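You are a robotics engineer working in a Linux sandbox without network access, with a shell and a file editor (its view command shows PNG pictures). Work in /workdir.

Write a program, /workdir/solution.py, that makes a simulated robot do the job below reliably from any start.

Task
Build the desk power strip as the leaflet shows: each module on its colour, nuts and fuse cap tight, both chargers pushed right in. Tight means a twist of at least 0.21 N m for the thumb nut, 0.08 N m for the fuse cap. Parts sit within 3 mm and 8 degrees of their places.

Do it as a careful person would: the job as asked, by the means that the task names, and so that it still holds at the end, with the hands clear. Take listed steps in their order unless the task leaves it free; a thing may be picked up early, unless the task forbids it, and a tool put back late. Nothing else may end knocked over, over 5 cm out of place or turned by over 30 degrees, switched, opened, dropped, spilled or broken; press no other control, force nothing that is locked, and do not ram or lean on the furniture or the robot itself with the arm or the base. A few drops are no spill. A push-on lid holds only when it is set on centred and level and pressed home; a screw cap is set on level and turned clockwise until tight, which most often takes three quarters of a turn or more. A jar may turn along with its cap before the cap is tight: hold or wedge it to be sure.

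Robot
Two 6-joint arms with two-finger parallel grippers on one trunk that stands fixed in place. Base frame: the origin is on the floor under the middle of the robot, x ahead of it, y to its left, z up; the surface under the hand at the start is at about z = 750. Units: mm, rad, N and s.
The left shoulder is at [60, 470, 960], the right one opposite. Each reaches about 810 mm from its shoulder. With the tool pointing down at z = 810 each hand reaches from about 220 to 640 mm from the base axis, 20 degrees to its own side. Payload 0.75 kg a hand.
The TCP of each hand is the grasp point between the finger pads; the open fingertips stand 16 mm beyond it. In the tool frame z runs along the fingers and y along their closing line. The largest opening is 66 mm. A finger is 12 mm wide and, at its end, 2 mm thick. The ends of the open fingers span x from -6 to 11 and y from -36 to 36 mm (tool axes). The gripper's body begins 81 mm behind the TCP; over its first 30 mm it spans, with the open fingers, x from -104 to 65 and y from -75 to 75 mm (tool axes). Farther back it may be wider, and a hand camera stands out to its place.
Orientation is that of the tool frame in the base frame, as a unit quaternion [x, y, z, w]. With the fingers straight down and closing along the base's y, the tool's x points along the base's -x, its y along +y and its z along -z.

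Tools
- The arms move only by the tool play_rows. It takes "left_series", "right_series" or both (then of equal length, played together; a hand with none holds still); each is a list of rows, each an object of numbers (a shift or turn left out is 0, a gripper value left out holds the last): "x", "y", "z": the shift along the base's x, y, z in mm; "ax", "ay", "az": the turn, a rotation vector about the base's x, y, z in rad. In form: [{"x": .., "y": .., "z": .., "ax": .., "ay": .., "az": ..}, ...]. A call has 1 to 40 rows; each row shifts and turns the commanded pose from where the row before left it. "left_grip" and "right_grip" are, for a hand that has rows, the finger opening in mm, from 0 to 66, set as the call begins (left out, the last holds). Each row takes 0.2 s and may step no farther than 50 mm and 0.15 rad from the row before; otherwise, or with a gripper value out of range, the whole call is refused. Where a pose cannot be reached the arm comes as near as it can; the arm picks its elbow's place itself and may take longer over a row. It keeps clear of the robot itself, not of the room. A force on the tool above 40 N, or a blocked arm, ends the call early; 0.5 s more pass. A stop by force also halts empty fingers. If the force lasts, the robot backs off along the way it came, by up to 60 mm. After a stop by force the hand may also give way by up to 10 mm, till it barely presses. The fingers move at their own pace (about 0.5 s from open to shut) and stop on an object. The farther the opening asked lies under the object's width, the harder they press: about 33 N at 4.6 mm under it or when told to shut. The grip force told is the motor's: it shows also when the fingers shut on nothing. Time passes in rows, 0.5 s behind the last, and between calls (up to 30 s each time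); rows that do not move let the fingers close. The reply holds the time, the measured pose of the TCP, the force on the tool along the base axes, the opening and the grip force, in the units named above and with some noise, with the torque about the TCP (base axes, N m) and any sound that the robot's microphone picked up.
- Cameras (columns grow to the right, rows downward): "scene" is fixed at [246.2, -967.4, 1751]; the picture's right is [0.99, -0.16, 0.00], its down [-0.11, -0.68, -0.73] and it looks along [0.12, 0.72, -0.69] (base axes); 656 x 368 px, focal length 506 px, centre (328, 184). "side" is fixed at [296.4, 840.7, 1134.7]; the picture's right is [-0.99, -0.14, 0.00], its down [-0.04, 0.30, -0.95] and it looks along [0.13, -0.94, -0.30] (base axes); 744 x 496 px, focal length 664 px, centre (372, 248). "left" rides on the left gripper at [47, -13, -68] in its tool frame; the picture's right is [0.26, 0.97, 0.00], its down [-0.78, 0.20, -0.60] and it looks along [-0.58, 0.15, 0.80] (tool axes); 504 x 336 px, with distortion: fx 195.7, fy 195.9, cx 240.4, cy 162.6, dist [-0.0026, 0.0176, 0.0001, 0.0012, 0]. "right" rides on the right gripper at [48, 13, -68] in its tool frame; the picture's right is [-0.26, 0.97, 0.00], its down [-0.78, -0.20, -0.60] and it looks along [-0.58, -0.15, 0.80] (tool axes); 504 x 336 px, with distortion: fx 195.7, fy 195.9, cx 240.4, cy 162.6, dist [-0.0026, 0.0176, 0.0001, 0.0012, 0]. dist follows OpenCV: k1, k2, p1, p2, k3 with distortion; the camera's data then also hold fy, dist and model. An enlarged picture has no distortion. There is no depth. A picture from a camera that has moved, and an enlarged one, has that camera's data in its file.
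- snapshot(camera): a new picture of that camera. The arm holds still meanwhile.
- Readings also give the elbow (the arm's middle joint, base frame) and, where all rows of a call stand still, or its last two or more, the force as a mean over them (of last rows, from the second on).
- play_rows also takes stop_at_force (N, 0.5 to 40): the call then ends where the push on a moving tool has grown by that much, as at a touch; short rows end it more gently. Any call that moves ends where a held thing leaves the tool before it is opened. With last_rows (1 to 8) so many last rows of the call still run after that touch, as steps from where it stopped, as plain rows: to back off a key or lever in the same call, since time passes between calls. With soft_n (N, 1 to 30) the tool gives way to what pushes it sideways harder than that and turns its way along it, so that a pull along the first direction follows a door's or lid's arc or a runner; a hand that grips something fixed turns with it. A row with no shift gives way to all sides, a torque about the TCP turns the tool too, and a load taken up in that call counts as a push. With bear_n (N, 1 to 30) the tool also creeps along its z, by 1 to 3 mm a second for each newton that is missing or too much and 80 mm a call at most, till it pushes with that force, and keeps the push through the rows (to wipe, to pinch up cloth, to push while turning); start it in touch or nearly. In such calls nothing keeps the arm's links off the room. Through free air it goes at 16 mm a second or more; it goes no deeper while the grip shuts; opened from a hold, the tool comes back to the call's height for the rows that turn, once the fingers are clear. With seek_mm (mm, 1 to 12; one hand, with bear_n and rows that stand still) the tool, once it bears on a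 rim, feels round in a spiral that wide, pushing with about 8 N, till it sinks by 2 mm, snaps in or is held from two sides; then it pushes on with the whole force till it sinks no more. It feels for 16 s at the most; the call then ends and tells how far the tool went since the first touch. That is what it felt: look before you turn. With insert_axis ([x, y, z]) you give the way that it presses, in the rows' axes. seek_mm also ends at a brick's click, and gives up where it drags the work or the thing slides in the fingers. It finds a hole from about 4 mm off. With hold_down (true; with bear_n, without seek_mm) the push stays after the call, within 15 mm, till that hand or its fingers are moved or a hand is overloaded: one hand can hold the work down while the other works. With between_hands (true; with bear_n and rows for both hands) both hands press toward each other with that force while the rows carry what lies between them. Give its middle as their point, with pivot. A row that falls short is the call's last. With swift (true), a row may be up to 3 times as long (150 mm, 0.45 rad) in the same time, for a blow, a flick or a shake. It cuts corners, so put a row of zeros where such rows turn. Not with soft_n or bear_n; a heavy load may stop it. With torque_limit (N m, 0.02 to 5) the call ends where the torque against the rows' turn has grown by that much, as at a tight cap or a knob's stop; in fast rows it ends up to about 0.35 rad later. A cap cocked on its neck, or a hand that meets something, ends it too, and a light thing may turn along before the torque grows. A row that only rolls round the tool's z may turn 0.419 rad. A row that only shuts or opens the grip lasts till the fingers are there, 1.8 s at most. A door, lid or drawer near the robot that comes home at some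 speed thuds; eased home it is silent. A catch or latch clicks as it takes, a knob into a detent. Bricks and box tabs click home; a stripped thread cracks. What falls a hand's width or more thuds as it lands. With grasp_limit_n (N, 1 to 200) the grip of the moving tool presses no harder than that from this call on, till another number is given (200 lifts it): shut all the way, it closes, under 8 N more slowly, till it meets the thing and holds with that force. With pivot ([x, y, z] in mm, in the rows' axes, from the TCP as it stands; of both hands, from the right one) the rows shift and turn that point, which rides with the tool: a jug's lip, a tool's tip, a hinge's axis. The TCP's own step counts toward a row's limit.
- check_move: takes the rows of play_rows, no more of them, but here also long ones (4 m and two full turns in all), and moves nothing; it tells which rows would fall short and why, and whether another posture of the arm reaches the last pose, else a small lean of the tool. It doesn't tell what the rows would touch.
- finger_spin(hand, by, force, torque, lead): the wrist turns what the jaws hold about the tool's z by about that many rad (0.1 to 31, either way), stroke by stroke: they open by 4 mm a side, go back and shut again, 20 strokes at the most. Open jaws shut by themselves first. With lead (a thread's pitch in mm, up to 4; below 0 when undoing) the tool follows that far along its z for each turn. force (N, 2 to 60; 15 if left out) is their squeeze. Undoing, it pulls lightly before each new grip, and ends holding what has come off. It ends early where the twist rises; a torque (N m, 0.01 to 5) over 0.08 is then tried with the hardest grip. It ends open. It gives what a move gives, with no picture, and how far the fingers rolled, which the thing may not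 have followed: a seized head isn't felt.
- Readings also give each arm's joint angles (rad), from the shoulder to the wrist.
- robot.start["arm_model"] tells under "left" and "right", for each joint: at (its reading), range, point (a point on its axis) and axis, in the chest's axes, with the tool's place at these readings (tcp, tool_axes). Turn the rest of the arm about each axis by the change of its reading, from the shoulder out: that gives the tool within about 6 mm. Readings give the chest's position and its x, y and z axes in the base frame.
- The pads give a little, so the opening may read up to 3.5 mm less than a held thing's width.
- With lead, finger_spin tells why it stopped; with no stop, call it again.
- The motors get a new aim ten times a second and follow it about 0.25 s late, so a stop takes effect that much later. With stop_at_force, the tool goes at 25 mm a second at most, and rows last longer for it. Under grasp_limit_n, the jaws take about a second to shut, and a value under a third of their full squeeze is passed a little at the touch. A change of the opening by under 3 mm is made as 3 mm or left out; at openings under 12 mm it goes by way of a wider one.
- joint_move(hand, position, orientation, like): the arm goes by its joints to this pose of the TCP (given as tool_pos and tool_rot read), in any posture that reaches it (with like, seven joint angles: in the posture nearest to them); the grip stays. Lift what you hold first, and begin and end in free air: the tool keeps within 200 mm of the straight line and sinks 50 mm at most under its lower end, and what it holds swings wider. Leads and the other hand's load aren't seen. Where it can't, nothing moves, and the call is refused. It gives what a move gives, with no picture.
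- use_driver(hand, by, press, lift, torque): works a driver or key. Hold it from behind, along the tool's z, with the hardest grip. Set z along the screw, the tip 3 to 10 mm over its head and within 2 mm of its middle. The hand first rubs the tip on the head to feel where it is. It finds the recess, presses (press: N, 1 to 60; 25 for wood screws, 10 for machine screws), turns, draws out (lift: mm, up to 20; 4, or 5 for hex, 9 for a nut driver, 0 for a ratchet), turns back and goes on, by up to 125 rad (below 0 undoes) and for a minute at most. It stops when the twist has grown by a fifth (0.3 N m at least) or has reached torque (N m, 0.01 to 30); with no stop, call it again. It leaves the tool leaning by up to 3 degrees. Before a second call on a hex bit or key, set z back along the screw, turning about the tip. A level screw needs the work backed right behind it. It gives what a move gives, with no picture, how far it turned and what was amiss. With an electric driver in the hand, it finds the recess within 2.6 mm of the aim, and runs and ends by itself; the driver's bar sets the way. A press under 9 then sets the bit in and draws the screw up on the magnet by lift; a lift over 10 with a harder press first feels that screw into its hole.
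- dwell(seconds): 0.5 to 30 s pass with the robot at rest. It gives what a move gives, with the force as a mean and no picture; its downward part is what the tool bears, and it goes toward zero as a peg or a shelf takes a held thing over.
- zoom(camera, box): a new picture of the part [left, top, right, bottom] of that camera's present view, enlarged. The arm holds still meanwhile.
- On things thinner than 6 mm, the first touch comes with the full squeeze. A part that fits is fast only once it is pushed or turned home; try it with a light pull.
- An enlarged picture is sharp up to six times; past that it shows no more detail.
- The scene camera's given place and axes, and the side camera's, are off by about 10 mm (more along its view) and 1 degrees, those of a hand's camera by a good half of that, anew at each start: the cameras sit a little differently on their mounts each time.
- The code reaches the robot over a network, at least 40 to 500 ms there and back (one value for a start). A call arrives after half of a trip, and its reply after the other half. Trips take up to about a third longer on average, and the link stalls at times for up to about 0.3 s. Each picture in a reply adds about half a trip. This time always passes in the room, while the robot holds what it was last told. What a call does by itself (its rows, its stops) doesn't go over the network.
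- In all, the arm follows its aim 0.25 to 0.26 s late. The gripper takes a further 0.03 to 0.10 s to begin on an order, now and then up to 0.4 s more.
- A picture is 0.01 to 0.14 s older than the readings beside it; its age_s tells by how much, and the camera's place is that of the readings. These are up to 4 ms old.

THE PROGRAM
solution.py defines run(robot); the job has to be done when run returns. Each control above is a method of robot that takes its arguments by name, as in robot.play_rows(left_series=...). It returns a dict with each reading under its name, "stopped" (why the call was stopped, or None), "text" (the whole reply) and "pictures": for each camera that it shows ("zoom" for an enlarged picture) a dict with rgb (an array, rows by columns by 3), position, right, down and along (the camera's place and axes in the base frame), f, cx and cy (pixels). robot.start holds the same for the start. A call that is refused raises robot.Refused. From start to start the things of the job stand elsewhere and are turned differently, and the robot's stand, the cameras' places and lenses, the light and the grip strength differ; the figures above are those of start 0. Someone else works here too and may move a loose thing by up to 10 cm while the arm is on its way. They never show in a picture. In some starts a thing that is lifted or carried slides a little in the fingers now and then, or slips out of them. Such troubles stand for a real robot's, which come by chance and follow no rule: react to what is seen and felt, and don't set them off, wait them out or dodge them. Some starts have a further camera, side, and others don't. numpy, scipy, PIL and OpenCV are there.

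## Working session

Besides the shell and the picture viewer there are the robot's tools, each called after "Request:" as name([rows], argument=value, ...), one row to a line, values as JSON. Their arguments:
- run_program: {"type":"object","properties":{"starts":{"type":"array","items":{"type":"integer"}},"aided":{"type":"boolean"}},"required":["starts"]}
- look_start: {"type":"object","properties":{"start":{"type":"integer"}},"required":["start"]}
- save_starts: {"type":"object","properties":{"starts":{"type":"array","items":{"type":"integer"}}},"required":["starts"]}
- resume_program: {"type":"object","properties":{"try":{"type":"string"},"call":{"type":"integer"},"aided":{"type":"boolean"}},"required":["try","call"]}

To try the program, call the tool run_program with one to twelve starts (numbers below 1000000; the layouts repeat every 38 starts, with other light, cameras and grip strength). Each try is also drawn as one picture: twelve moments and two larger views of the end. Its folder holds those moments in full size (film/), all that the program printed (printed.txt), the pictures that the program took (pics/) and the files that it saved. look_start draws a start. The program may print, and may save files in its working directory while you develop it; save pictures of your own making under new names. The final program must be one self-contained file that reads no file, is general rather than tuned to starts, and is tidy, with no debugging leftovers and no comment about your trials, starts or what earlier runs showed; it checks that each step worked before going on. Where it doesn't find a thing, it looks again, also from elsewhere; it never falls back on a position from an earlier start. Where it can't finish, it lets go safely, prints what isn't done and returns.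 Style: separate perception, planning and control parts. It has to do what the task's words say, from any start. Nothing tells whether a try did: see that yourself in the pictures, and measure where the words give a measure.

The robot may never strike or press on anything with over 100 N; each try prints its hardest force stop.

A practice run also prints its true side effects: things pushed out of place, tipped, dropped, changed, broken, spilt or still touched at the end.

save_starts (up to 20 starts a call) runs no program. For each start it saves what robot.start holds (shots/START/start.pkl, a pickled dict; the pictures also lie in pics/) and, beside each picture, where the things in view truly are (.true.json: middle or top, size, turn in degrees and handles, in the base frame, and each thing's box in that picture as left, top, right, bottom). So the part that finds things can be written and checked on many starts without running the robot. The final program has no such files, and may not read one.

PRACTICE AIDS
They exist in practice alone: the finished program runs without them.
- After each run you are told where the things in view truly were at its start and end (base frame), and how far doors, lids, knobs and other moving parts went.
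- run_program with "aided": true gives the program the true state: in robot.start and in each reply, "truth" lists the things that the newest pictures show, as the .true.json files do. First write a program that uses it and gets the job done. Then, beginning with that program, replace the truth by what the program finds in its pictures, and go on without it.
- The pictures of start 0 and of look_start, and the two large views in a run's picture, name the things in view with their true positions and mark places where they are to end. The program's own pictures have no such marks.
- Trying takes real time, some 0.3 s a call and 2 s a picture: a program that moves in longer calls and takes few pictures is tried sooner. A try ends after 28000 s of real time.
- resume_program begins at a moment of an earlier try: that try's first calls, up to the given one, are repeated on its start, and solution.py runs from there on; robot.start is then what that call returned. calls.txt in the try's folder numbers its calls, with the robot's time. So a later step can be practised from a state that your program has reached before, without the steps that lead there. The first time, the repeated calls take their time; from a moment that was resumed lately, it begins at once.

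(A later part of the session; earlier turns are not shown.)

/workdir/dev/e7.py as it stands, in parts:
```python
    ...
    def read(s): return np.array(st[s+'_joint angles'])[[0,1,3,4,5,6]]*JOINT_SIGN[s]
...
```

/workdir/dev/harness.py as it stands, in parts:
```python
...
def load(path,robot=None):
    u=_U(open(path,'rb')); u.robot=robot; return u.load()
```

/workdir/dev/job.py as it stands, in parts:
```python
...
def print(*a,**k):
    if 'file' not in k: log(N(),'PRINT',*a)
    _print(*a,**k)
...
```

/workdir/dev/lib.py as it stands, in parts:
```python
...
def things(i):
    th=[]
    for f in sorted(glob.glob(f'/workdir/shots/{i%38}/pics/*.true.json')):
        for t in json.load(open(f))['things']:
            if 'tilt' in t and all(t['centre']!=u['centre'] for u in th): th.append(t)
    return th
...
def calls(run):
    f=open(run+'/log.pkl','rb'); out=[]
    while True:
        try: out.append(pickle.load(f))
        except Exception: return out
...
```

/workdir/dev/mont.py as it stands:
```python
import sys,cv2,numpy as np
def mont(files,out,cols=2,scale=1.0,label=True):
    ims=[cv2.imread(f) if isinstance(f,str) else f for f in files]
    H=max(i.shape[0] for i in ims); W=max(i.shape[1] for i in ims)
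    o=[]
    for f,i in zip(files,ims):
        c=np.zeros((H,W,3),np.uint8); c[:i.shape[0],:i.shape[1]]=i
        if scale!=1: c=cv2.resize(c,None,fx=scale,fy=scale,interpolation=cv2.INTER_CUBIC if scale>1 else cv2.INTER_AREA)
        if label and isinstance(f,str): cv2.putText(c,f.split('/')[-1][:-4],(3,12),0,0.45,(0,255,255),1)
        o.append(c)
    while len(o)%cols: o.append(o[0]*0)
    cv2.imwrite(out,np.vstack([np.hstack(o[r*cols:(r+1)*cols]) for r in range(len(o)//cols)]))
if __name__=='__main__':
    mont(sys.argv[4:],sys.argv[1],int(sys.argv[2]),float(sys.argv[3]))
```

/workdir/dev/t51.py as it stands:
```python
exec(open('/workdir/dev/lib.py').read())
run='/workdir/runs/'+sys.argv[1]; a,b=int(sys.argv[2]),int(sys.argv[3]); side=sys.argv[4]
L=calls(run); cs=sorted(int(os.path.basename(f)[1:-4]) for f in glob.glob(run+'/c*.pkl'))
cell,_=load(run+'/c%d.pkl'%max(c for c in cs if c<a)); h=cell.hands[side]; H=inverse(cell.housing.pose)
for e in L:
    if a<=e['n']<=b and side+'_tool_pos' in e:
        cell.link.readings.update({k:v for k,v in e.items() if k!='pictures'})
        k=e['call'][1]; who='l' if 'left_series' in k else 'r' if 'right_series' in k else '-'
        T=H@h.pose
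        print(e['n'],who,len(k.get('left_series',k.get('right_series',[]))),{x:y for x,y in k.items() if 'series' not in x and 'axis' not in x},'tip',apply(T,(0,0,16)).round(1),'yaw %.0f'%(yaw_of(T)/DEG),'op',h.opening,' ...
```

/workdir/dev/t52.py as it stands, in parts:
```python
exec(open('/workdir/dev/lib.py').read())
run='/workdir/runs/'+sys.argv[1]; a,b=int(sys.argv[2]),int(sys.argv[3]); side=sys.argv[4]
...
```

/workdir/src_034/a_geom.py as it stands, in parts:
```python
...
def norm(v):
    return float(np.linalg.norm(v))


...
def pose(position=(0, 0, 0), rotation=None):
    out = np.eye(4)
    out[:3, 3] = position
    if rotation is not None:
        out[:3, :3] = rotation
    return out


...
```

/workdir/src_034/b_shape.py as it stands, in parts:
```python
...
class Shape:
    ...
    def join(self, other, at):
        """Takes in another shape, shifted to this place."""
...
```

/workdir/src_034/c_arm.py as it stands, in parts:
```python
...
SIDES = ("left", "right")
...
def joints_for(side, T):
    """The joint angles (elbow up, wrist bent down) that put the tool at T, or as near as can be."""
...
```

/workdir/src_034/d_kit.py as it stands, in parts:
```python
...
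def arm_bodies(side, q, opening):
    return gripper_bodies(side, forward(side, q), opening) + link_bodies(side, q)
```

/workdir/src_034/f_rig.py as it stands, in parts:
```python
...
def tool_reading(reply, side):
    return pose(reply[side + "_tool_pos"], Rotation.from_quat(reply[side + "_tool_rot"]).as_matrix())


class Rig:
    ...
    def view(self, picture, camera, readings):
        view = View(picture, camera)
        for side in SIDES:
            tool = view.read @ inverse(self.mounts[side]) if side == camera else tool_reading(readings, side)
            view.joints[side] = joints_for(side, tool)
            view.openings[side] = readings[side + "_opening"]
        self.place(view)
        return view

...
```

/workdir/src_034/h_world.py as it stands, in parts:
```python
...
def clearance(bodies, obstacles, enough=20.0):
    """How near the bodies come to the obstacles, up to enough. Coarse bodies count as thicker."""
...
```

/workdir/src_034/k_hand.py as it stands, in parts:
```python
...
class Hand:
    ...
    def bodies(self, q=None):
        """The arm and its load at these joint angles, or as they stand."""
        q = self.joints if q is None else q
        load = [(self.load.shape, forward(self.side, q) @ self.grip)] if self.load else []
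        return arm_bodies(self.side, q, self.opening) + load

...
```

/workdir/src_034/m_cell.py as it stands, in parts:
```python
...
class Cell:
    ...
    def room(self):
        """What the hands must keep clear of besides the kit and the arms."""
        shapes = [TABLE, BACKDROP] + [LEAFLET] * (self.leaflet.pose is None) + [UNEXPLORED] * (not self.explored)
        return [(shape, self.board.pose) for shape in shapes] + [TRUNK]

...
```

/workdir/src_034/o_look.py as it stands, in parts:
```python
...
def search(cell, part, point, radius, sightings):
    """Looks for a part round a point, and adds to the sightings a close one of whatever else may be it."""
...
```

```bash
cd /workdir; export OMP_NUM_THREADS=1; cat > dev/t53.py <<'E'
exec(open('/workdir/dev/lib.py').read())
import re
for run in sorted(glob.glob('/workdir/runs/03[24]_start*')):
    L=calls(run); out=[]; rd={}
    for e in L:
        rd.update(e)
        for l in e.get('text','').split('\n'):
            if 'out of reach' in l:
                m=re.search(r'\(row \d+: (.*?); short by ([\d.]+) mm and ([\d.]+)',l)
                k=e['call'][1]
                why=m.group(1) if m else l[:150]
                c=''
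                if 'other arm' in why:
                    b=[arm_bodies(s,joints_for(s,tool_reading(rd,s)),rd[s+'_opening']) for s in SIDES]
                    c='c%.0f'%clearance(b[0],b[1],150.0)
                out.append('%d%s%s:%s/%s%s'%(e['n'],l[0],'P'*('bear_n' in k),why.replace('the arm would meet the ','')[:22],m and m.group(2),c))
    print(os.path.basename(run),len(out),out[:14])
L=calls('/workdir/runs/034_start123'); print([e['text'] for e in L if e['n']==351][0][:1500])
E
python3 dev/t53.py; sed -n 60,90p src/c_arm.py; grep -n -A32 "^def finger_shape" src/d_kit.py; grep -n -A22 "^def gripper_bodies" src/*.py
```

```text
032_start39 0 []
032_start40 0 []
032_start43 4 ['729r:other arm/4.0c1', '735l:other arm/4.0c1', '738l:other arm/6.0c0', '739l:other arm/3.0c0']
032_start49 0 []
032_start50 0 []
032_start51 0 []
032_start52 0 []
032_start54 0 []
032_start61 4 ['125l:joint 2 at its end (1 /5.0', '127l:joint 2 at its end (1 /5.0', '128l:joint 2 at its end (1 /3.0', '129l:joint 2 at its end (1 /4.0']
032_start65 0 []
032_start73 0 []
032_start74 0 []
034_start118 0 []
034_start120 0 []
034_start123 0 []
034_start124 0 []
034_start129 0 []
034_start135 0 []
034_start136 0 []
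034_start138 0 []
034_start139 0 []
034_start140 22 ["777lP:robot's body/0.0", '778l:other arm/9.0c11', '779l:other arm/12.0c11', "788lP:robot's body/0.0", "789lP:robot's body/0.0", '796l:other arm/4.0c13', '797l:other arm/4.0c13', '800l:other arm/6.0c13', '803l:other arm/5.0c12', '804l:other arm/3.0c12', "806lP:robot's body/0.0", '821l:other arm/6.0c11', "824lP:robot's body/0.0", '835l:other arm/3.0c11']
034_start142 0 []
034_start144 0 []
time_s: 616.6
left_tool_pos: [487.3, 92.4, 829.1]
left_tool_rot: [-0.529, 0.848, -0.014, 0.001]
left_ft_force: [6.3, -5.0, 2.0]
left_wrist_torque: [-0.21, 0.03, -0.04]
left_opening: 25.1
left_grip_force: 29.9
left_joint angles: [0.721, 0.908, 0.0, 0.897, 0.009, 1.311, 1.833]
left_elbow: [265.1, 290.1, 1098.1]
right_tool_pos: [486.4, -148.5, 817.0]
right_tool_rot: [-0.327, 0.945, -0.009, 0.021]
right_ft_force: [3.1, 2.9, 1.6]
right_wrist_torque: [-0.21, 0.25, -0.01]
right_opening: 0.0
right_grip_force: 0.0
right_joint angles: [0.658, 0.768, 0.0, 1.204, -0.033, 1.134, 0.003]
right_elbow: [259.0, -316.0, 1134.0]
left joints allow a turn about the tool's z of: [4.887, -1.222]
chest position: [-0.2, -0.1, 960.0]
chest axes: [[1.0, 0.0, 0.0001], [0.0, 1.0, 0.0], [-0.0001, 0.0, 1.0]]
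stops so far: 1, the hardest at 40 N
stopped in row 14 (right hand): the force on the tool passed its limit at 40 N (the readings are from after the stop); the commanded pose is now the measured one
    bend, waist = np.arccos(np.clip(cosine, -1, 1)), np.arctan2(y, x)
    lift = np.arctan2(np.hypot(x, y), z) - np.arctan2(FOREARM * np.sin(bend), UPPER_ARM + FOREARM * np.cos(bend))
    cw, sw, cp, sp = np.cos(waist), np.sin(waist), np.cos(lift + bend), np.sin(lift + bend)
    forearm = np.stack([cw * cp, sw * cp, -sp, -sw, cw, 0 * cw, cw * sp, sw * sp, cp], -1)
    R = forearm.reshape(T.shape[:-2] + (3, 3)) @ T[..., :3, :3]
    return np.stack([waist, lift - ELBOW_BEND, bend + ELBOW_BEND, np.arctan2(R[..., 1, 2], R[..., 0, 2]),
                     np.arccos(np.clip(R[..., 2, 2], -1, 1)), np.arctan2(R[..., 2, 1], -R[..., 2, 0])], -1)


def strain(side, T, spare=0.0):
    """How awkward these poses of the tool are for an arm; infinite where it doesn't get there with ease."""
    q, far = joints_for(side, T), np.linalg.norm(wrist_from_shoulder(side, T), axis=-1)
    easy = (((q > EASY_LOW) & (q < EASY_HIGH - spare / 300)).all(-1)
            & (far > LEAST_STRETCH) & (far < MOST_STRETCH - spare))
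    cost = (0.25 * q[..., 3] ** 2 + np.maximum(0.6 - q[..., 4], 0) + 0.02 * q[..., 5] ** 2
            + (np.maximum(far - 550, 0) / 60) ** 2 + (np.maximum(q[..., 1] - 1.05, 0) / 0.2) ** 2)
    return np.where(easy, cost, np.inf)


def drawn_in(side, T, spare=10.0):
    """The pose, shifted level toward the shoulder as far as it takes to be within reach."""
    wrist = wrist_from_shoulder(side, T)
    most = math.sqrt(max((MOST_STRETCH - spare) ** 2 - wrist[2] ** 2, 1.0))
    return shifted(T, np.r_[wrist[:2], 0] * min(0.0, most / norm(wrist[:2]) - 1))
195:def finger_shape(sign):
196-    """The finger on this side of the tool's y, as it stands when the jaws are shut."""
197-    slices = [[(x, sign * y, z) for x in xs for y in ys] for z, xs, ys in (
198-        (16, (-2, 8.7), (0, 1.3)), (-27, (-24, 19.5), (4.3, 25)), (-36, (-28.5, 28), (5.2, 27.5)),
199-        (-46, (-32, 29.5), (6, 28)), (-56, (-27, 24), (7, 28)), (-81, (-26, 19), (7, 28)))]
200-    shape = Shape()
201-    shape.solid(np.vstack(slices[:2]))
202-    shape.grain = 9.0
203-    shape.solid(np.vstack(slices[1:5]))
204-    shape.solid(np.vstack(slices[4:]))
205-    return shape
206-
207-
208-def palm_shape(side):
209-    """The gripper's rail, body, camera and bracket, in the tool's frame."""
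210-    shape = Shape(grain=14.0)
211-    shape.box((2.5, 0, -96), (66, 150, 30))
212-    shape.box((0, 0, -165), (66, 80, 110))
213-    shape.box((55, -13 if side == "left" else 13, -80), (24, 24, 24))
214-    shape.solid([(x, y, z) for y in (-25, 25) for x, z in ((-104, -112), (-90, -84), (-30, -115),
215-                                                         (-30, -145), (-62, -145))])
216-    return shape
217-
218-
219-def link_shape(length):
220-    shape = Shape(grain=25.0)
221-    shape.box((0, 0, length / 2), (64, 76, length + 60), 10.0)
222-    return shape
223-
224-
225-def kit_shape():
226-    """The board with the housing on it."""
227-    shape = board_shape()
src/d_kit.py:258:def gripper_bodies(side, tool, opening):
src/d_kit.py-259-    """The two fingers and the palm, each as a shape with its pose."""
src/d_kit.py-260-    fingers = [(FINGERS[sign], shifted(tool, tool[:3, 1] * sign * opening / 2)) for sign in (-1, 1)]
src/d_kit.py-261-    return fingers + [(PALMS[side], tool)]
src/d_kit.py-262-
src/d_kit.py-263-
src/d_kit.py-264-def link_bodies(side, q):
src/d_kit.py-265-    """The forearm and the upper arm."""
src/d_kit.py-266-    _, points, axes = chain(side, q)
src/d_kit.py-267-    bodies = []
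src/d_kit.py-268-    for a, b, across in ((points[2], points[3], axes[4]), (points[1], points[2], axes[1])):
src/d_kit.py-269-        along = unit(b - a)
src/d_kit.py-270-        bodies.append((LINK, pose(a, np.c_[cross(across, along), across, along])))
src/d_kit.py-271-    return bodies
src/d_kit.py-272-
src/d_kit.py-273-
src/d_kit.py-274-def arm_bodies(side, q, opening):
src/d_kit.py-275-    return gripper_bodies(side, forward(side, q), opening) + link_bodies(side, q)
```

```bash
cd /workdir; export OMP_NUM_THREADS=1; grep -n -A22 "^def clearance" src/b_shape.py; grep -n -A45 "^def free_way" src/*.py | cut -d- -f2- | cut -c1-150; cat > dev/t54.py <<'E'
exec(open('/workdir/dev/lib.py').read())
names=['f','f','palm','fore','upper']
for run in sorted(glob.glob('/workdir/runs/034_start*'))+['/workdir/runs/032_start43']:
    L=calls(run); rd={}; best={}; bad={}
    for e in L:
        rd.update(e)
        if 'left_tool_pos' not in e or norm(np.subtract(rd['left_tool_pos'],rd['right_tool_pos']))>330: continue
        b=[arm_bodies(s,joints_for(s,tool_reading(rd,s)),rd[s+'_opening']) for s in SIDES]
        for i in range(4):
            for j in range(4):
                c=clearance([b[0][i]],[b[1][j]],60.0); key='-'.join(sorted((names[i],names[j]))); D=bad if 'other arm' in e['text'] else best
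                if c<D.get(key,(60,))[0]: D[key]=(int(c),e['n'])
    print(os.path.basename(run),best,'BAD' if bad else '',bad or '',flush=True)
E
python3 dev/t54.py
```

```text
src/h_world.py:65:def free_way(side, start, goal, bodies_at, obstacles, detour):
66-    """Joint angles from start to goal along which the arm and its load keep clear, or None.
67-
68-    If it can, the way goes by its two ends shifted as the detour tells.
69-    """
70-    ends = [(q, clearance(bodies_at(q), obstacles, 22.0)) for q in (start, goal)]
71-    tools = [forward(side, q) for q in (start, goal)]
72-
73-    def needed(q, most):
74-        here = forward(side, q)
75-        away = [np.abs(difference(here, tool)) @ (1, 1, 1, 60, 60, 60) for tool in tools]
76-        return min(most, *(room - 1.5 + most / 150 * way for (_, room), way in zip(ends, away)))
77-
78-    def by_way_of(shifts):
79-        return [joints_for(side, drawn_in(side, shifted(tool, by))) for tool, by in zip(tools, shifts)]
80-
81-    routes = [[]] + [by_way_of([lift * EZ] * 2) for lift in (40, 90, 160)]
82-    if np.any(detour):
83-        routes = [by_way_of(detour + lift * EZ) for lift in (0, 25, 50)] + routes
84-    routes += map(by_way_of, np.random.default_rng(0).normal((-60, 0, 100), (70, 80, 50), (40, 2, 3)))
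85-    for most, route in itertools.product((18.0, 3.0), routes):
86-        corners = [start] + route + [goal]
87-        way = [q for a, b in zip(corners, corners[1:]) for q in joint_line(a, b)]
88-        if all(((q > JOINT_LOW) & (q < JOINT_HIGH)).all() for q in route) and all(
89-                clearance(bodies_at(q), obstacles, 20.0) >= needed(q, most) for q in way):
90-            return way
91-    return None
034_start118 {'f-f': (2, 686), 'f-palm': (11, 705), 'palm-palm': (15, 694), 'fore-palm': (19, 555), 'f-fore': (41, 739)}  
034_start120 {'f-f': (4, 638), 'f-palm': (8, 638), 'palm-palm': (19, 640), 'fore-palm': (10, 828), 'f-fore': (32, 823)}  
034_start123 {'f-f': (-1, 859), 'f-palm': (5, 859), 'palm-palm': (14, 858), 'fore-palm': (28, 328), 'f-fore': (54, 328)}  
034_start124 {'f-palm': (5, 266), 'f-f': (-4, 505), 'palm-palm': (-1, 564), 'fore-palm': (3, 268), 'f-fore': (39, 524)}  
034_start129 {'f-palm': (23, 568), 'palm-palm': (33, 613), 'f-f': (7, 604), 'fore-palm': (36, 568), 'f-fore': (37, 559)}  
034_start135 {'f-f': (-1, 620), 'f-palm': (25, 432), 'palm-palm': (26, 621), 'fore-palm': (23, 770), 'f-fore': (47, 301)}  
034_start136 {'f-palm': (16, 659), 'palm-palm': (12, 642), 'fore-palm': (36, 661), 'f-f': (-4, 643), 'f-fore': (46, 665)}  
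034_start138 {'f-f': (5, 551), 'f-palm': (23, 1199), 'palm-palm': (25, 1184), 'fore-palm': (37, 1199)}  
034_start139 {'f-f': (21, 674), 'f-palm': (29, 834), 'palm-palm': (24, 801), 'fore-palm': (57, 316)}  
034_start140 {'f-f': (-1, 573), 'f-palm': (19, 754), 'palm-palm': (20, 711), 'f-fore': (37, 837), 'fore-palm': (8, 837)} BAD {'f-f': (47, 835), 'f-palm': (25, 778), 'palm-palm': (37, 821), 'f-fore': (38, 778), 'fore-palm': (10, 778)}
034_start142 {'f-palm': (10, 746), 'palm-palm': (20, 748), 'f-fore': (47, 480), 'fore-palm': (22, 480), 'f-f': (5, 633)}  
034_start144 {'f-palm': (9, 564), 'f-f': (0, 734), 'palm-palm': (6, 733), 'fore-palm': (24, 745), 'f-fore': (39, 579)}  
032_start43 {'f-palm': (6, 756), 'f-f': (0, 723), 'palm-palm': (7, 597), 'fore-palm': (0, 732), 'f-fore': (26, 757)} BAD {'f-f': (51, 729), 'f-palm': (20, 729), 'palm-palm': (26, 729), 'f-fore': (45, 739), 'fore-palm': (0, 729)}
```

```bash
cd /workdir; export OMP_NUM_THREADS=1; grep -n -B1 -A22 "^def clearance" src/*.py | cut -d- -f3- | cut -c1-150; cat > dev/t55.py <<'E'
exec(open('/workdir/dev/lib.py').read())
names=['f','f','palm','fore','upper']
run='/workdir/runs/034_start123'; L=calls(run); cell,_=load(run+'/c336.pkl')
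for e in L:
    cell.link.readings.update({k:v for k,v in e.items() if k!='pictures'}) if e['n']<=351 else None
l,r=cell.hands['left'],cell.hands['right']
for d in np.arange(-0.6,0.61,0.15):
    q=l.joints+np.array([0,0,0,0,0,d]); b=l.bodies(q)
    print('%.2f'%d,{names[i]+'-'+names[j]:int(c) for i in range(4) for j in range(4) if (c:=clearance([b[i]],[r.bodies()[j]],80.0))<80}, clearance(b[2:],cell.things()+cell.room(),80.))
print(l.pose[:3,:3].round(2),r.pose[:3,:3].round(2))
E
python3 dev/t55.py; python3 dev/t51.py 034_start123 356 380 left | cut -c1-150; grep "hold" runs/034_start*/dev.txt | cut -c10-100 | head -40
```

```text
src/h_world.py:39:def clearance(bodies, obstacles, enough=20.0):
    """How near the bodies come to the obstacles, up to enough. Coarse bodies count as thicker."""
    least = enough
    for obstacle, place in obstacles:
        back = inverse(place)
        for shape, T in bodies:
            within, thicker = back @ T, max(0.0, 0.5 * shape.grain - 4.5)
            outside = np.maximum(np.abs(apply(within, shape.centre) - obstacle.centre) - obstacle.half, 0)
            if norm(outside) - shape.radius - thicker < least:
                least = obstacle.gap(apply(within, shape.skin), least + thicker) - thicker
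    return least


def between(a, b, step=10.0, angle=0.06):
    """Poses on the straight way from a (left out) to b."""
    way = difference(b, a)
    count = max(1, math.ceil(norm(way[:3]) / step), math.ceil(norm(way[3:]) / angle))
    return [nudged(a, way * k / count) for k in range(1, count + 1)]


def joint_line(a, b):
    """Joint angles on the way from a (left out) to b, in steps that move the gripper by little."""
    count = max(1, math.ceil(norm((b - a) * (600, 600, 400, 200, 220, 130)) / 22))
-0.60 {} 66.98619679799376
-0.45 {'palm-palm': 75} 66.89545266132691
-0.30 {'palm-palm': 73} 66.80733701202684
-0.15 {'palm-palm': 74} 66.72382873761075
0.00 {'palm-palm': 70} 66.64680325388883
0.15 {'palm-palm': 78} 66.57799038716843
0.30 {} 66.51893552608436
0.45 {} 66.47096491550181
0.60 {'palm-palm': 69} 66.43515587191598
[[-0.48 -0.88  0.01]
 [-0.88  0.48  0.  ]
 [-0.01 -0.01 -1.  ]] [[-0.8  -0.6   0.  ]
 [-0.6   0.8   0.01]
 [-0.    0.01 -1.  ]]
356 l 3 {'left_grip': 0.0} tip [-196.1   -0.3   59.6] yaw 27 op 26.2 F [ 3. -3. -4.] Tz 0.00 Fo [3. 2. 2.] 
357 l 2 {} tip [-196.6   -0.4   59.6] yaw 20 op 25.1 F [-14.  13.   0.] Tz 0.06 Fo [2. 3. 1.] 
358 l 2 {} tip [-196.7   -0.2   59.6] yaw 13 op 25.1 F [-3.  2.  1.] Tz 0.07 Fo [3. 2. 0.] 
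359 l 2 {} tip [-196.6   -0.1   59.6] yaw 6 op 25.1 F [-15.  12.   2.] Tz 0.07 Fo [ 3.  2. -0.] 
360 l 2 {} tip [-196.6    0.2   59.5] yaw -1 op 25.1 F [-17.  15.  -0.] Tz 0.07 Fo [3. 3. 2.] 
361 l 2 {} tip [-196.6    0.5   59.5] yaw -8 op 25.1 F [ 5. -4.  5.] Tz 0.09 Fo [4. 2. 0.] 
362 l 1 {} tip [-196.7    0.3   59.5] yaw -8 op 25.1 F [-13.  11.   0.] Tz 0.05 Fo [2. 2. 4.] 
363 l 2 {'left_grip': 38.0} tip [-197.5   -0.6   60.4] yaw -8 op 38.2 F [-12.  11.  -1.] Tz 0.04 Fo [2. 2. 0.] 
364 l 8 {} tip [-196.9   -0.1   57.5] yaw 27 op 38.2 F [ 12. -10.  -4.] Tz -0.03 Fo [2. 2. 1.] 
365 l 1 {} tip [-196.5    0.1   59.6] yaw 28 op 38.2 F [ 11. -10.  -4.] Tz -0.02 Fo [2. 2. 0.] 
366 l 3 {'left_grip': 0.0} tip [-195.6    0.1   60. ] yaw 27 op 25.1 F [ 18. -17.   0.] Tz 0.00 Fo [1. 1. 1.] 
367 l 40 {'torque_limit': 0.1} tip [-195.6    0.6   59.8] yaw -25 op 25.1 F [ 12. -10.   2.] Tz -0.06 Fo [-2. -2.  0.] stopped in row 14 (left hand):
368 l 1 {} tip [-195.6    0.6   59.8] yaw -25 op 25.1 F [12. -9.  2.] Tz -0.09 Fo [-2. -2.  0.] 
369 l 2 {'left_grip': 38.0} tip [-195.8    0.7   59.8] yaw -25 op 38.0 F [ 5. -6.  1.] Tz 0.04 Fo [-2. -2.  0.] 
370 l 10 {} tip [-196.2   -1.8   59.1] yaw 28 op 38.0 F [-4.  2. -5.] Tz -0.05 Fo [-2. -2.  0.] 
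371 l 3 {} tip [-194.9    0.6   59.5] yaw 27 op 38.0 F [-16.  13.   0.] Tz 0.09 Fo [-2. -2.  1.] 
372 l 3 {'left_grip': 0.0} tip [-194.     0.6   59.4] yaw 27 op 25.3 F [-11.   9.   1.] Tz 0.01 Fo [-2. -1.  0.] 
373 l 2 {} tip [-194.     0.5   59.3] yaw 20 op 25.3 F [-12.  11.   2.] Tz 0.10 Fo [-1. -1.  0.] 
374 l 2 {} tip [-194.1    0.2   59.3] yaw 12 op 25.3 F [-14.  12.  -1.] Tz 0.10 Fo [-2. -1.  0.] 
375 l 2 {} tip [-194.1    0.1   59.3] yaw 5 op 25.1 F [ 12. -13.  -3.] Tz -0.01 Fo [-2. -0. -0.] 
376 l 2 {} tip [-194.2    0.    59.3] yaw -2 op 25.1 F [ 10. -11.  -6.] Tz 0.05 Fo [-1. -0. -0.] 
377 l 2 {} tip [-194.2   -0.1   59.3] yaw -10 op 25.1 F [ 12. -12.  -6.] Tz 0.03 Fo [-1. -0.  1.] 
378 l 1 {} tip [-194.2   -0.2   59.3] yaw -10 op 25.1 F [ 11. -10.  -8.] Tz 0.05 Fo [-1. -0.  0.] 
379 l 2 {'left_grip': 38.0} tip [-195.    -0.3   59.5] yaw -10 op 38.2 F [ 12. -10.  -4.] Tz 0.05 Fo [-1. -0.  0.] 
380 l 8 {} tip [-197.6    1.    60. ] yaw 27 op 38.2 F [ 8. -5. -2.] Tz -0.05 Fo [-1. -0.  0.] 
start118/dev.txt:315   hold [-112.4   -0.6   47. ] lean 0 [-2.7, 2.9, 13.2]
start118/dev.txt:433   hold [111.7   2.3  46.3] lean 1 [-3.9, -4.4, 13.9]
start118/dev.txt:633   hold [112.5   0.2  46.7] lean 0 [-1.5, -1.3, 12.9]
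start120/dev.txt:301   hold [-113.3   -2.1   46.8] lean 0 [-2.7, 1.7, 10.9]
start120/dev.txt:428   hold [110.1   1.7  48.5] lean 16 [0.8, 0.2, 11.6]
start120/dev.txt:673   hold [110.8   1.1  48.3] lean 15 [0.5, -0.3, 11.9]
start123/dev.txt:342   hold [55.8 -0.4 46.4] lean 0 [-11.2, -9.5, 10.1]
start123/dev.txt:525   hold [-111.9    0.4   47.5] lean 15 [-10.1, 12.5, 12.6]
start123/dev.txt:735   hold [113.    1.7  46.4] lean 0 [0.0, 0.9, 13.0]
start124/dev.txt:280   hold [-57.    0.3  47.6] lean 0 [1.0, -1.1, 12.8]
start124/dev.txt:401   hold [111.1   0.6  47.3] lean 15 [-3.5, -3.2, 12.7]
start124/dev.txt:594   hold [109.   -1.5  47.3] lean 15 [0.5, 1.1, 10.9]
start129/dev.txt:315   hold [-110.8    0.5   46.1] lean 0 [-2.9, 2.0, 13.3]
start129/dev.txt:439   hold [110.1   0.4  47.4] lean 15 [-5.8, -5.9, 12.0]
start129/dev.txt:637   hold [110.3  -0.   47.5] lean 15 [-10.6, -9.2, 11.4]
start135/dev.txt:314   hold [111.3   0.7  46.4] lean 0 [-4.4, -3.5, 12.4]
start135/dev.txt:454   hold [-113.4   -1.5   47.6] lean 0 [-8.3, 7.3, 11.4]
start135/dev.txt:653   hold [111.5   2.1  46.6] lean 1 [-0.1, 0.0, 13.3]
start136/dev.txt:354   hold [110.9   0.8  46.7] lean 0 [-0.2, 0.1, 12.6]
start136/dev.txt:480   hold [-112.8    0.5   47. ] lean 0 [1.2, -2.6, 12.5]
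start136/dev.txt:674   hold [111.6  -1.1  46.9] lean 1 [-4.8, -4.1, 14.0]
start138/dev.txt:319   hold [111.2   3.7  49.2] lean 16 [-1.4, -1.5, 14.0]
start138/dev.txt:443   hold [-112.7   -0.6   46.3] lean 0 [-3.4, 3.3, 11.8]
start138/dev.txt:1121   hold [109.7   1.9  49. ] lean 16 [-1.8, -2.6, 13.4]
start139/dev.txt:328   hold [111.5   1.4  46.2] lean 0 [1.5, 1.1, 12.7]
start139/dev.txt:501   hold [-111.2    1.3   47.8] lean 15 [2.1, -2.5, 14.6]
start139/dev.txt:708   hold [110.8  -0.9  46. ] lean 0 [1.5, 0.6, 12.3]
start140/dev.txt:341   hold [-113.9    1.4   47.4] lean 0 [-11.0, 8.4, 10.3]
start140/dev.txt:465   hold [109.6   1.   47.5] lean 16 [-0.5, -0.1, 11.8]
start140/dev.txt:664   hold [108.5   1.2  47.3] lean 16 [-2.2, -2.6, 12.2]
start142/dev.txt:368   hold [-111.3    2.4   47.4] lean 16 [-1.4, 1.2, 12.8]
start142/dev.txt:489   hold [57.6 -0.4 45.9] lean 0 [-7.9, -6.2, 13.2]
start142/dev.txt:666   hold [110.5  -0.2  46. ] lean 0 [-0.8, 0.0, 12.2]
start144/dev.txt:317   hold [-110.9    0.3   46.9] lean 0 [0.3, -0.7, 12.6]
start144/dev.txt:441   hold [110.4   1.5  47.8] lean 1 [1.6, 1.9, 13.2]
start144/dev.txt:645   hold [110.7   2.   48.1] lean 0 [-11.4, -12.6, 12.0]
```

```bash
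cd /workdir; awk '$1>=336 && $1<=480' runs/034_start123/dev.txt | grep -E "turned|STOP|cinch" | cut -c1-130; ls runs/034_start123/film; python3 dev/t51.py 034_start123 381 400 left | cut -c1-150
```

```text
351   STOP stopped in row 14 (right hand): the force on the tool passed its limit at 40 N (the readings are from after th []
351   turned 0.96 z 54.5 tool off [ 0.5  0.8 -3.2  0.1 -0.5 -0. ] open 25.1 twist -0.04
361   cinch False [0.06, 0.07, 0.07, 0.07, 0.09] 25.1 29.9
367   STOP stopped in row 14 (left hand): the torque grew by the amount asked; the commanded pose is now the measured one []
367   turned 0.92 z 54.2 tool off [ 0.1 -0.1  0.   0.5 -0.   0. ] open 25.1 twist -0.06
377   cinch False [0.1, 0.1, -0.01, 0.05, 0.03] 25.1 29.8
384   turned 5.41 z 53.0 tool off [ 0.1 -0.6  0.  -0.3 -0.6 -0. ] open 25.1 twist -0.01
391   STOP stopped in row 12 (left hand): the torque grew by the amount asked; the commanded pose is now the measured one []
391   turned 0.67 z 52.9 tool off [-1.3 -0.4 -1.   0.4  0.2  0. ] open 25.1 twist -0.05
401   cinch False [0.05, 0.06, 0.03, 0.06, 0.1] 25.1 30.6
408   turned 5.40 z 51.7 tool off [-0.2 -0.9  0.3 -0.5  0.  -0. ] open 25.1 twist 0.04
416   STOP stopped in row 6 (left hand): the torque grew by the amount asked; the commanded pose is now the measured one []
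416   turned 0.23 z 51.6 tool off [ 0.2 -0.7 -0.3 -0.1 -0.   0. ] open 25.3 twist -0.01
426   cinch False [0.1, 0.09, 0.06, 0.08, 0.08] 25.1 30.2
433   turned 5.41 z 50.4 tool off [-4.9 -0.1 -1.9 -0.1  0.3  0. ] open 25.1 twist 0.07
442   turned 5.41 z 49.3 tool off [-3.  -0.8 -1.5  0.1  0.4 -0. ] open 25.1 twist 0.06
450   turned 5.41 z 48.3 tool off [-2.7 -1.  -1.8 -0.   0.3  0. ] open 25.1 twist 0.09
459   turned 5.42 z 47.2 tool off [-5.  -0.4 -0.5 -0.4  0.  -0. ] open 25.1 twist 0.03
467   STOP stopped in row 13 (left hand): the torque grew by the amount asked; the commanded pose is now the measured one []
467   turned 0.88 z 47.0 tool off [-6.  -4.2  1.2  0.1  0.3 -0. ] open 25.3 twist -0.11
478   cinch True [0.18, 0.29, 0.21, 0.25, 0.43, 0.45] 25.6 29.6
00_0s.png
01_58s.png
02_120s.png
03_171s.png
04_272s.png
05_418s.png
06_644s.png
07_847s.png
08_1062s.png
09_1244s.png
10_1538s.png
11_1867s.png
381 l 1 {} tip [-196.1    2.6   60. ] yaw 27 op 38.2 F [ 4. -3. -0.] Tz -0.01 Fo [-1. -0.  0.] 
382 l 3 {'left_grip': 0.0} tip [-194.1    0.3   60.2] yaw 27 op 25.3 F [-10.   8.   1.] Tz 0.03 Fo [6. 4. 1.] 
383 l 40 {'torque_limit': 0.1} tip [-196.1    0.7   58.7] yaw 153 op 25.1 F [ 2. -1.  8.] Tz 0.01 Fo [3. 2. 0.] 
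384 l 16 {'torque_limit': 0.1} tip [-194.9    0.7   58.6] yaw 77 op 25.1 F [-9.  7.  4.] Tz -0.01 Fo [ 2.  1. -0.] 
385 l 1 {} tip [-194.7    1.    58.4] yaw 77 op 25.1 F [ 8. -7. 10.] Tz -0.03 Fo [ 2.  3. -0.] 
386 l 2 {'left_grip': 38.0} tip [-194.3    2.6   58.1] yaw 77 op 38.2 F [0. 0. 3.] Tz -0.01 Fo [2. 2. 0.] 
387 l 40 {} tip [-195.3    1.1   56.7] yaw -48 op 38.2 F [-13.  12.   0.] Tz -0.03 Fo [2. 1. 0.] 
388 l 16 {} tip [-193.7    0.2   54.1] yaw 27 op 38.2 F [ 9. -7.  1.] Tz -0.04 Fo [1. 1. 0.] 
389 l 3 {} tip [-195.7    0.9   57.7] yaw 27 op 38.2 F [ 18. -16.  -4.] Tz -0.02 Fo [ 1.  1. -0.] 
390 l 3 {'left_grip': 0.0} tip [-195.    -0.1   57.9] yaw 27 op 25.1 F [ 20. -18.  -1.] Tz 0.01 Fo [ 0. -0. -1.] 
391 l 40 {'torque_limit': 0.1} tip [-195.3   -0.9   57.5] yaw -11 op 25.1 F [ 14. -11.   3.] Tz -0.05 Fo [ 1.  1. -0.] stopped in row 12 (left hand):
392 l 1 {} tip [-195.3   -0.9   57.5] yaw -11 op 25.1 F [ 12. -11.   1.] Tz -0.10 Fo [1. 1. 0.] 
393 l 2 {'left_grip': 38.0} tip [-195.6   -0.7   57.4] yaw -11 op 38.2 F [ 7. -5.  0.] Tz 0.01 Fo [-0.  0.  2.] 
394 l 8 {} tip [-196.6   -1.2   56.2] yaw 28 op 38.2 F [ 14. -14.  -3.] Tz -0.03 Fo [-0.  0. -0.] 
395 l 2 {} tip [-196.6    0.9   57.8] yaw 27 op 38.2 F [ 3. -3. -3.] Tz -0.01 Fo [ 0.  0. -0.] 
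396 l 3 {'left_grip': 0.0} tip [-194.1   -1.6   58.1] yaw 27 op 25.3 F [ 0. -0. -3.] Tz 0.03 Fo [ 0. -0.  0.] 
397 l 2 {} tip [-194.1   -1.4   57.9] yaw 20 op 25.3 F [-9.  7.  0.] Tz 0.05 Fo [0. 0. 0.] 
398 l 2 {} tip [-194.    -1.4   57.7] yaw 13 op 25.3 F [-18.  14.   2.] Tz 0.06 Fo [0. 0. 0.] 
399 l 2 {} tip [-193.9   -1.5   57.8] yaw 5 op 25.1 F [ 18. -17.   1.] Tz 0.03 Fo [ 0.  0. -0.] 
400 l 2 {} tip [-193.9   -1.8   57.9] yaw -2 op 25.1 F [ 6. -7.  0.] Tz 0.06 Fo [ 0.  1. -0.] 
```

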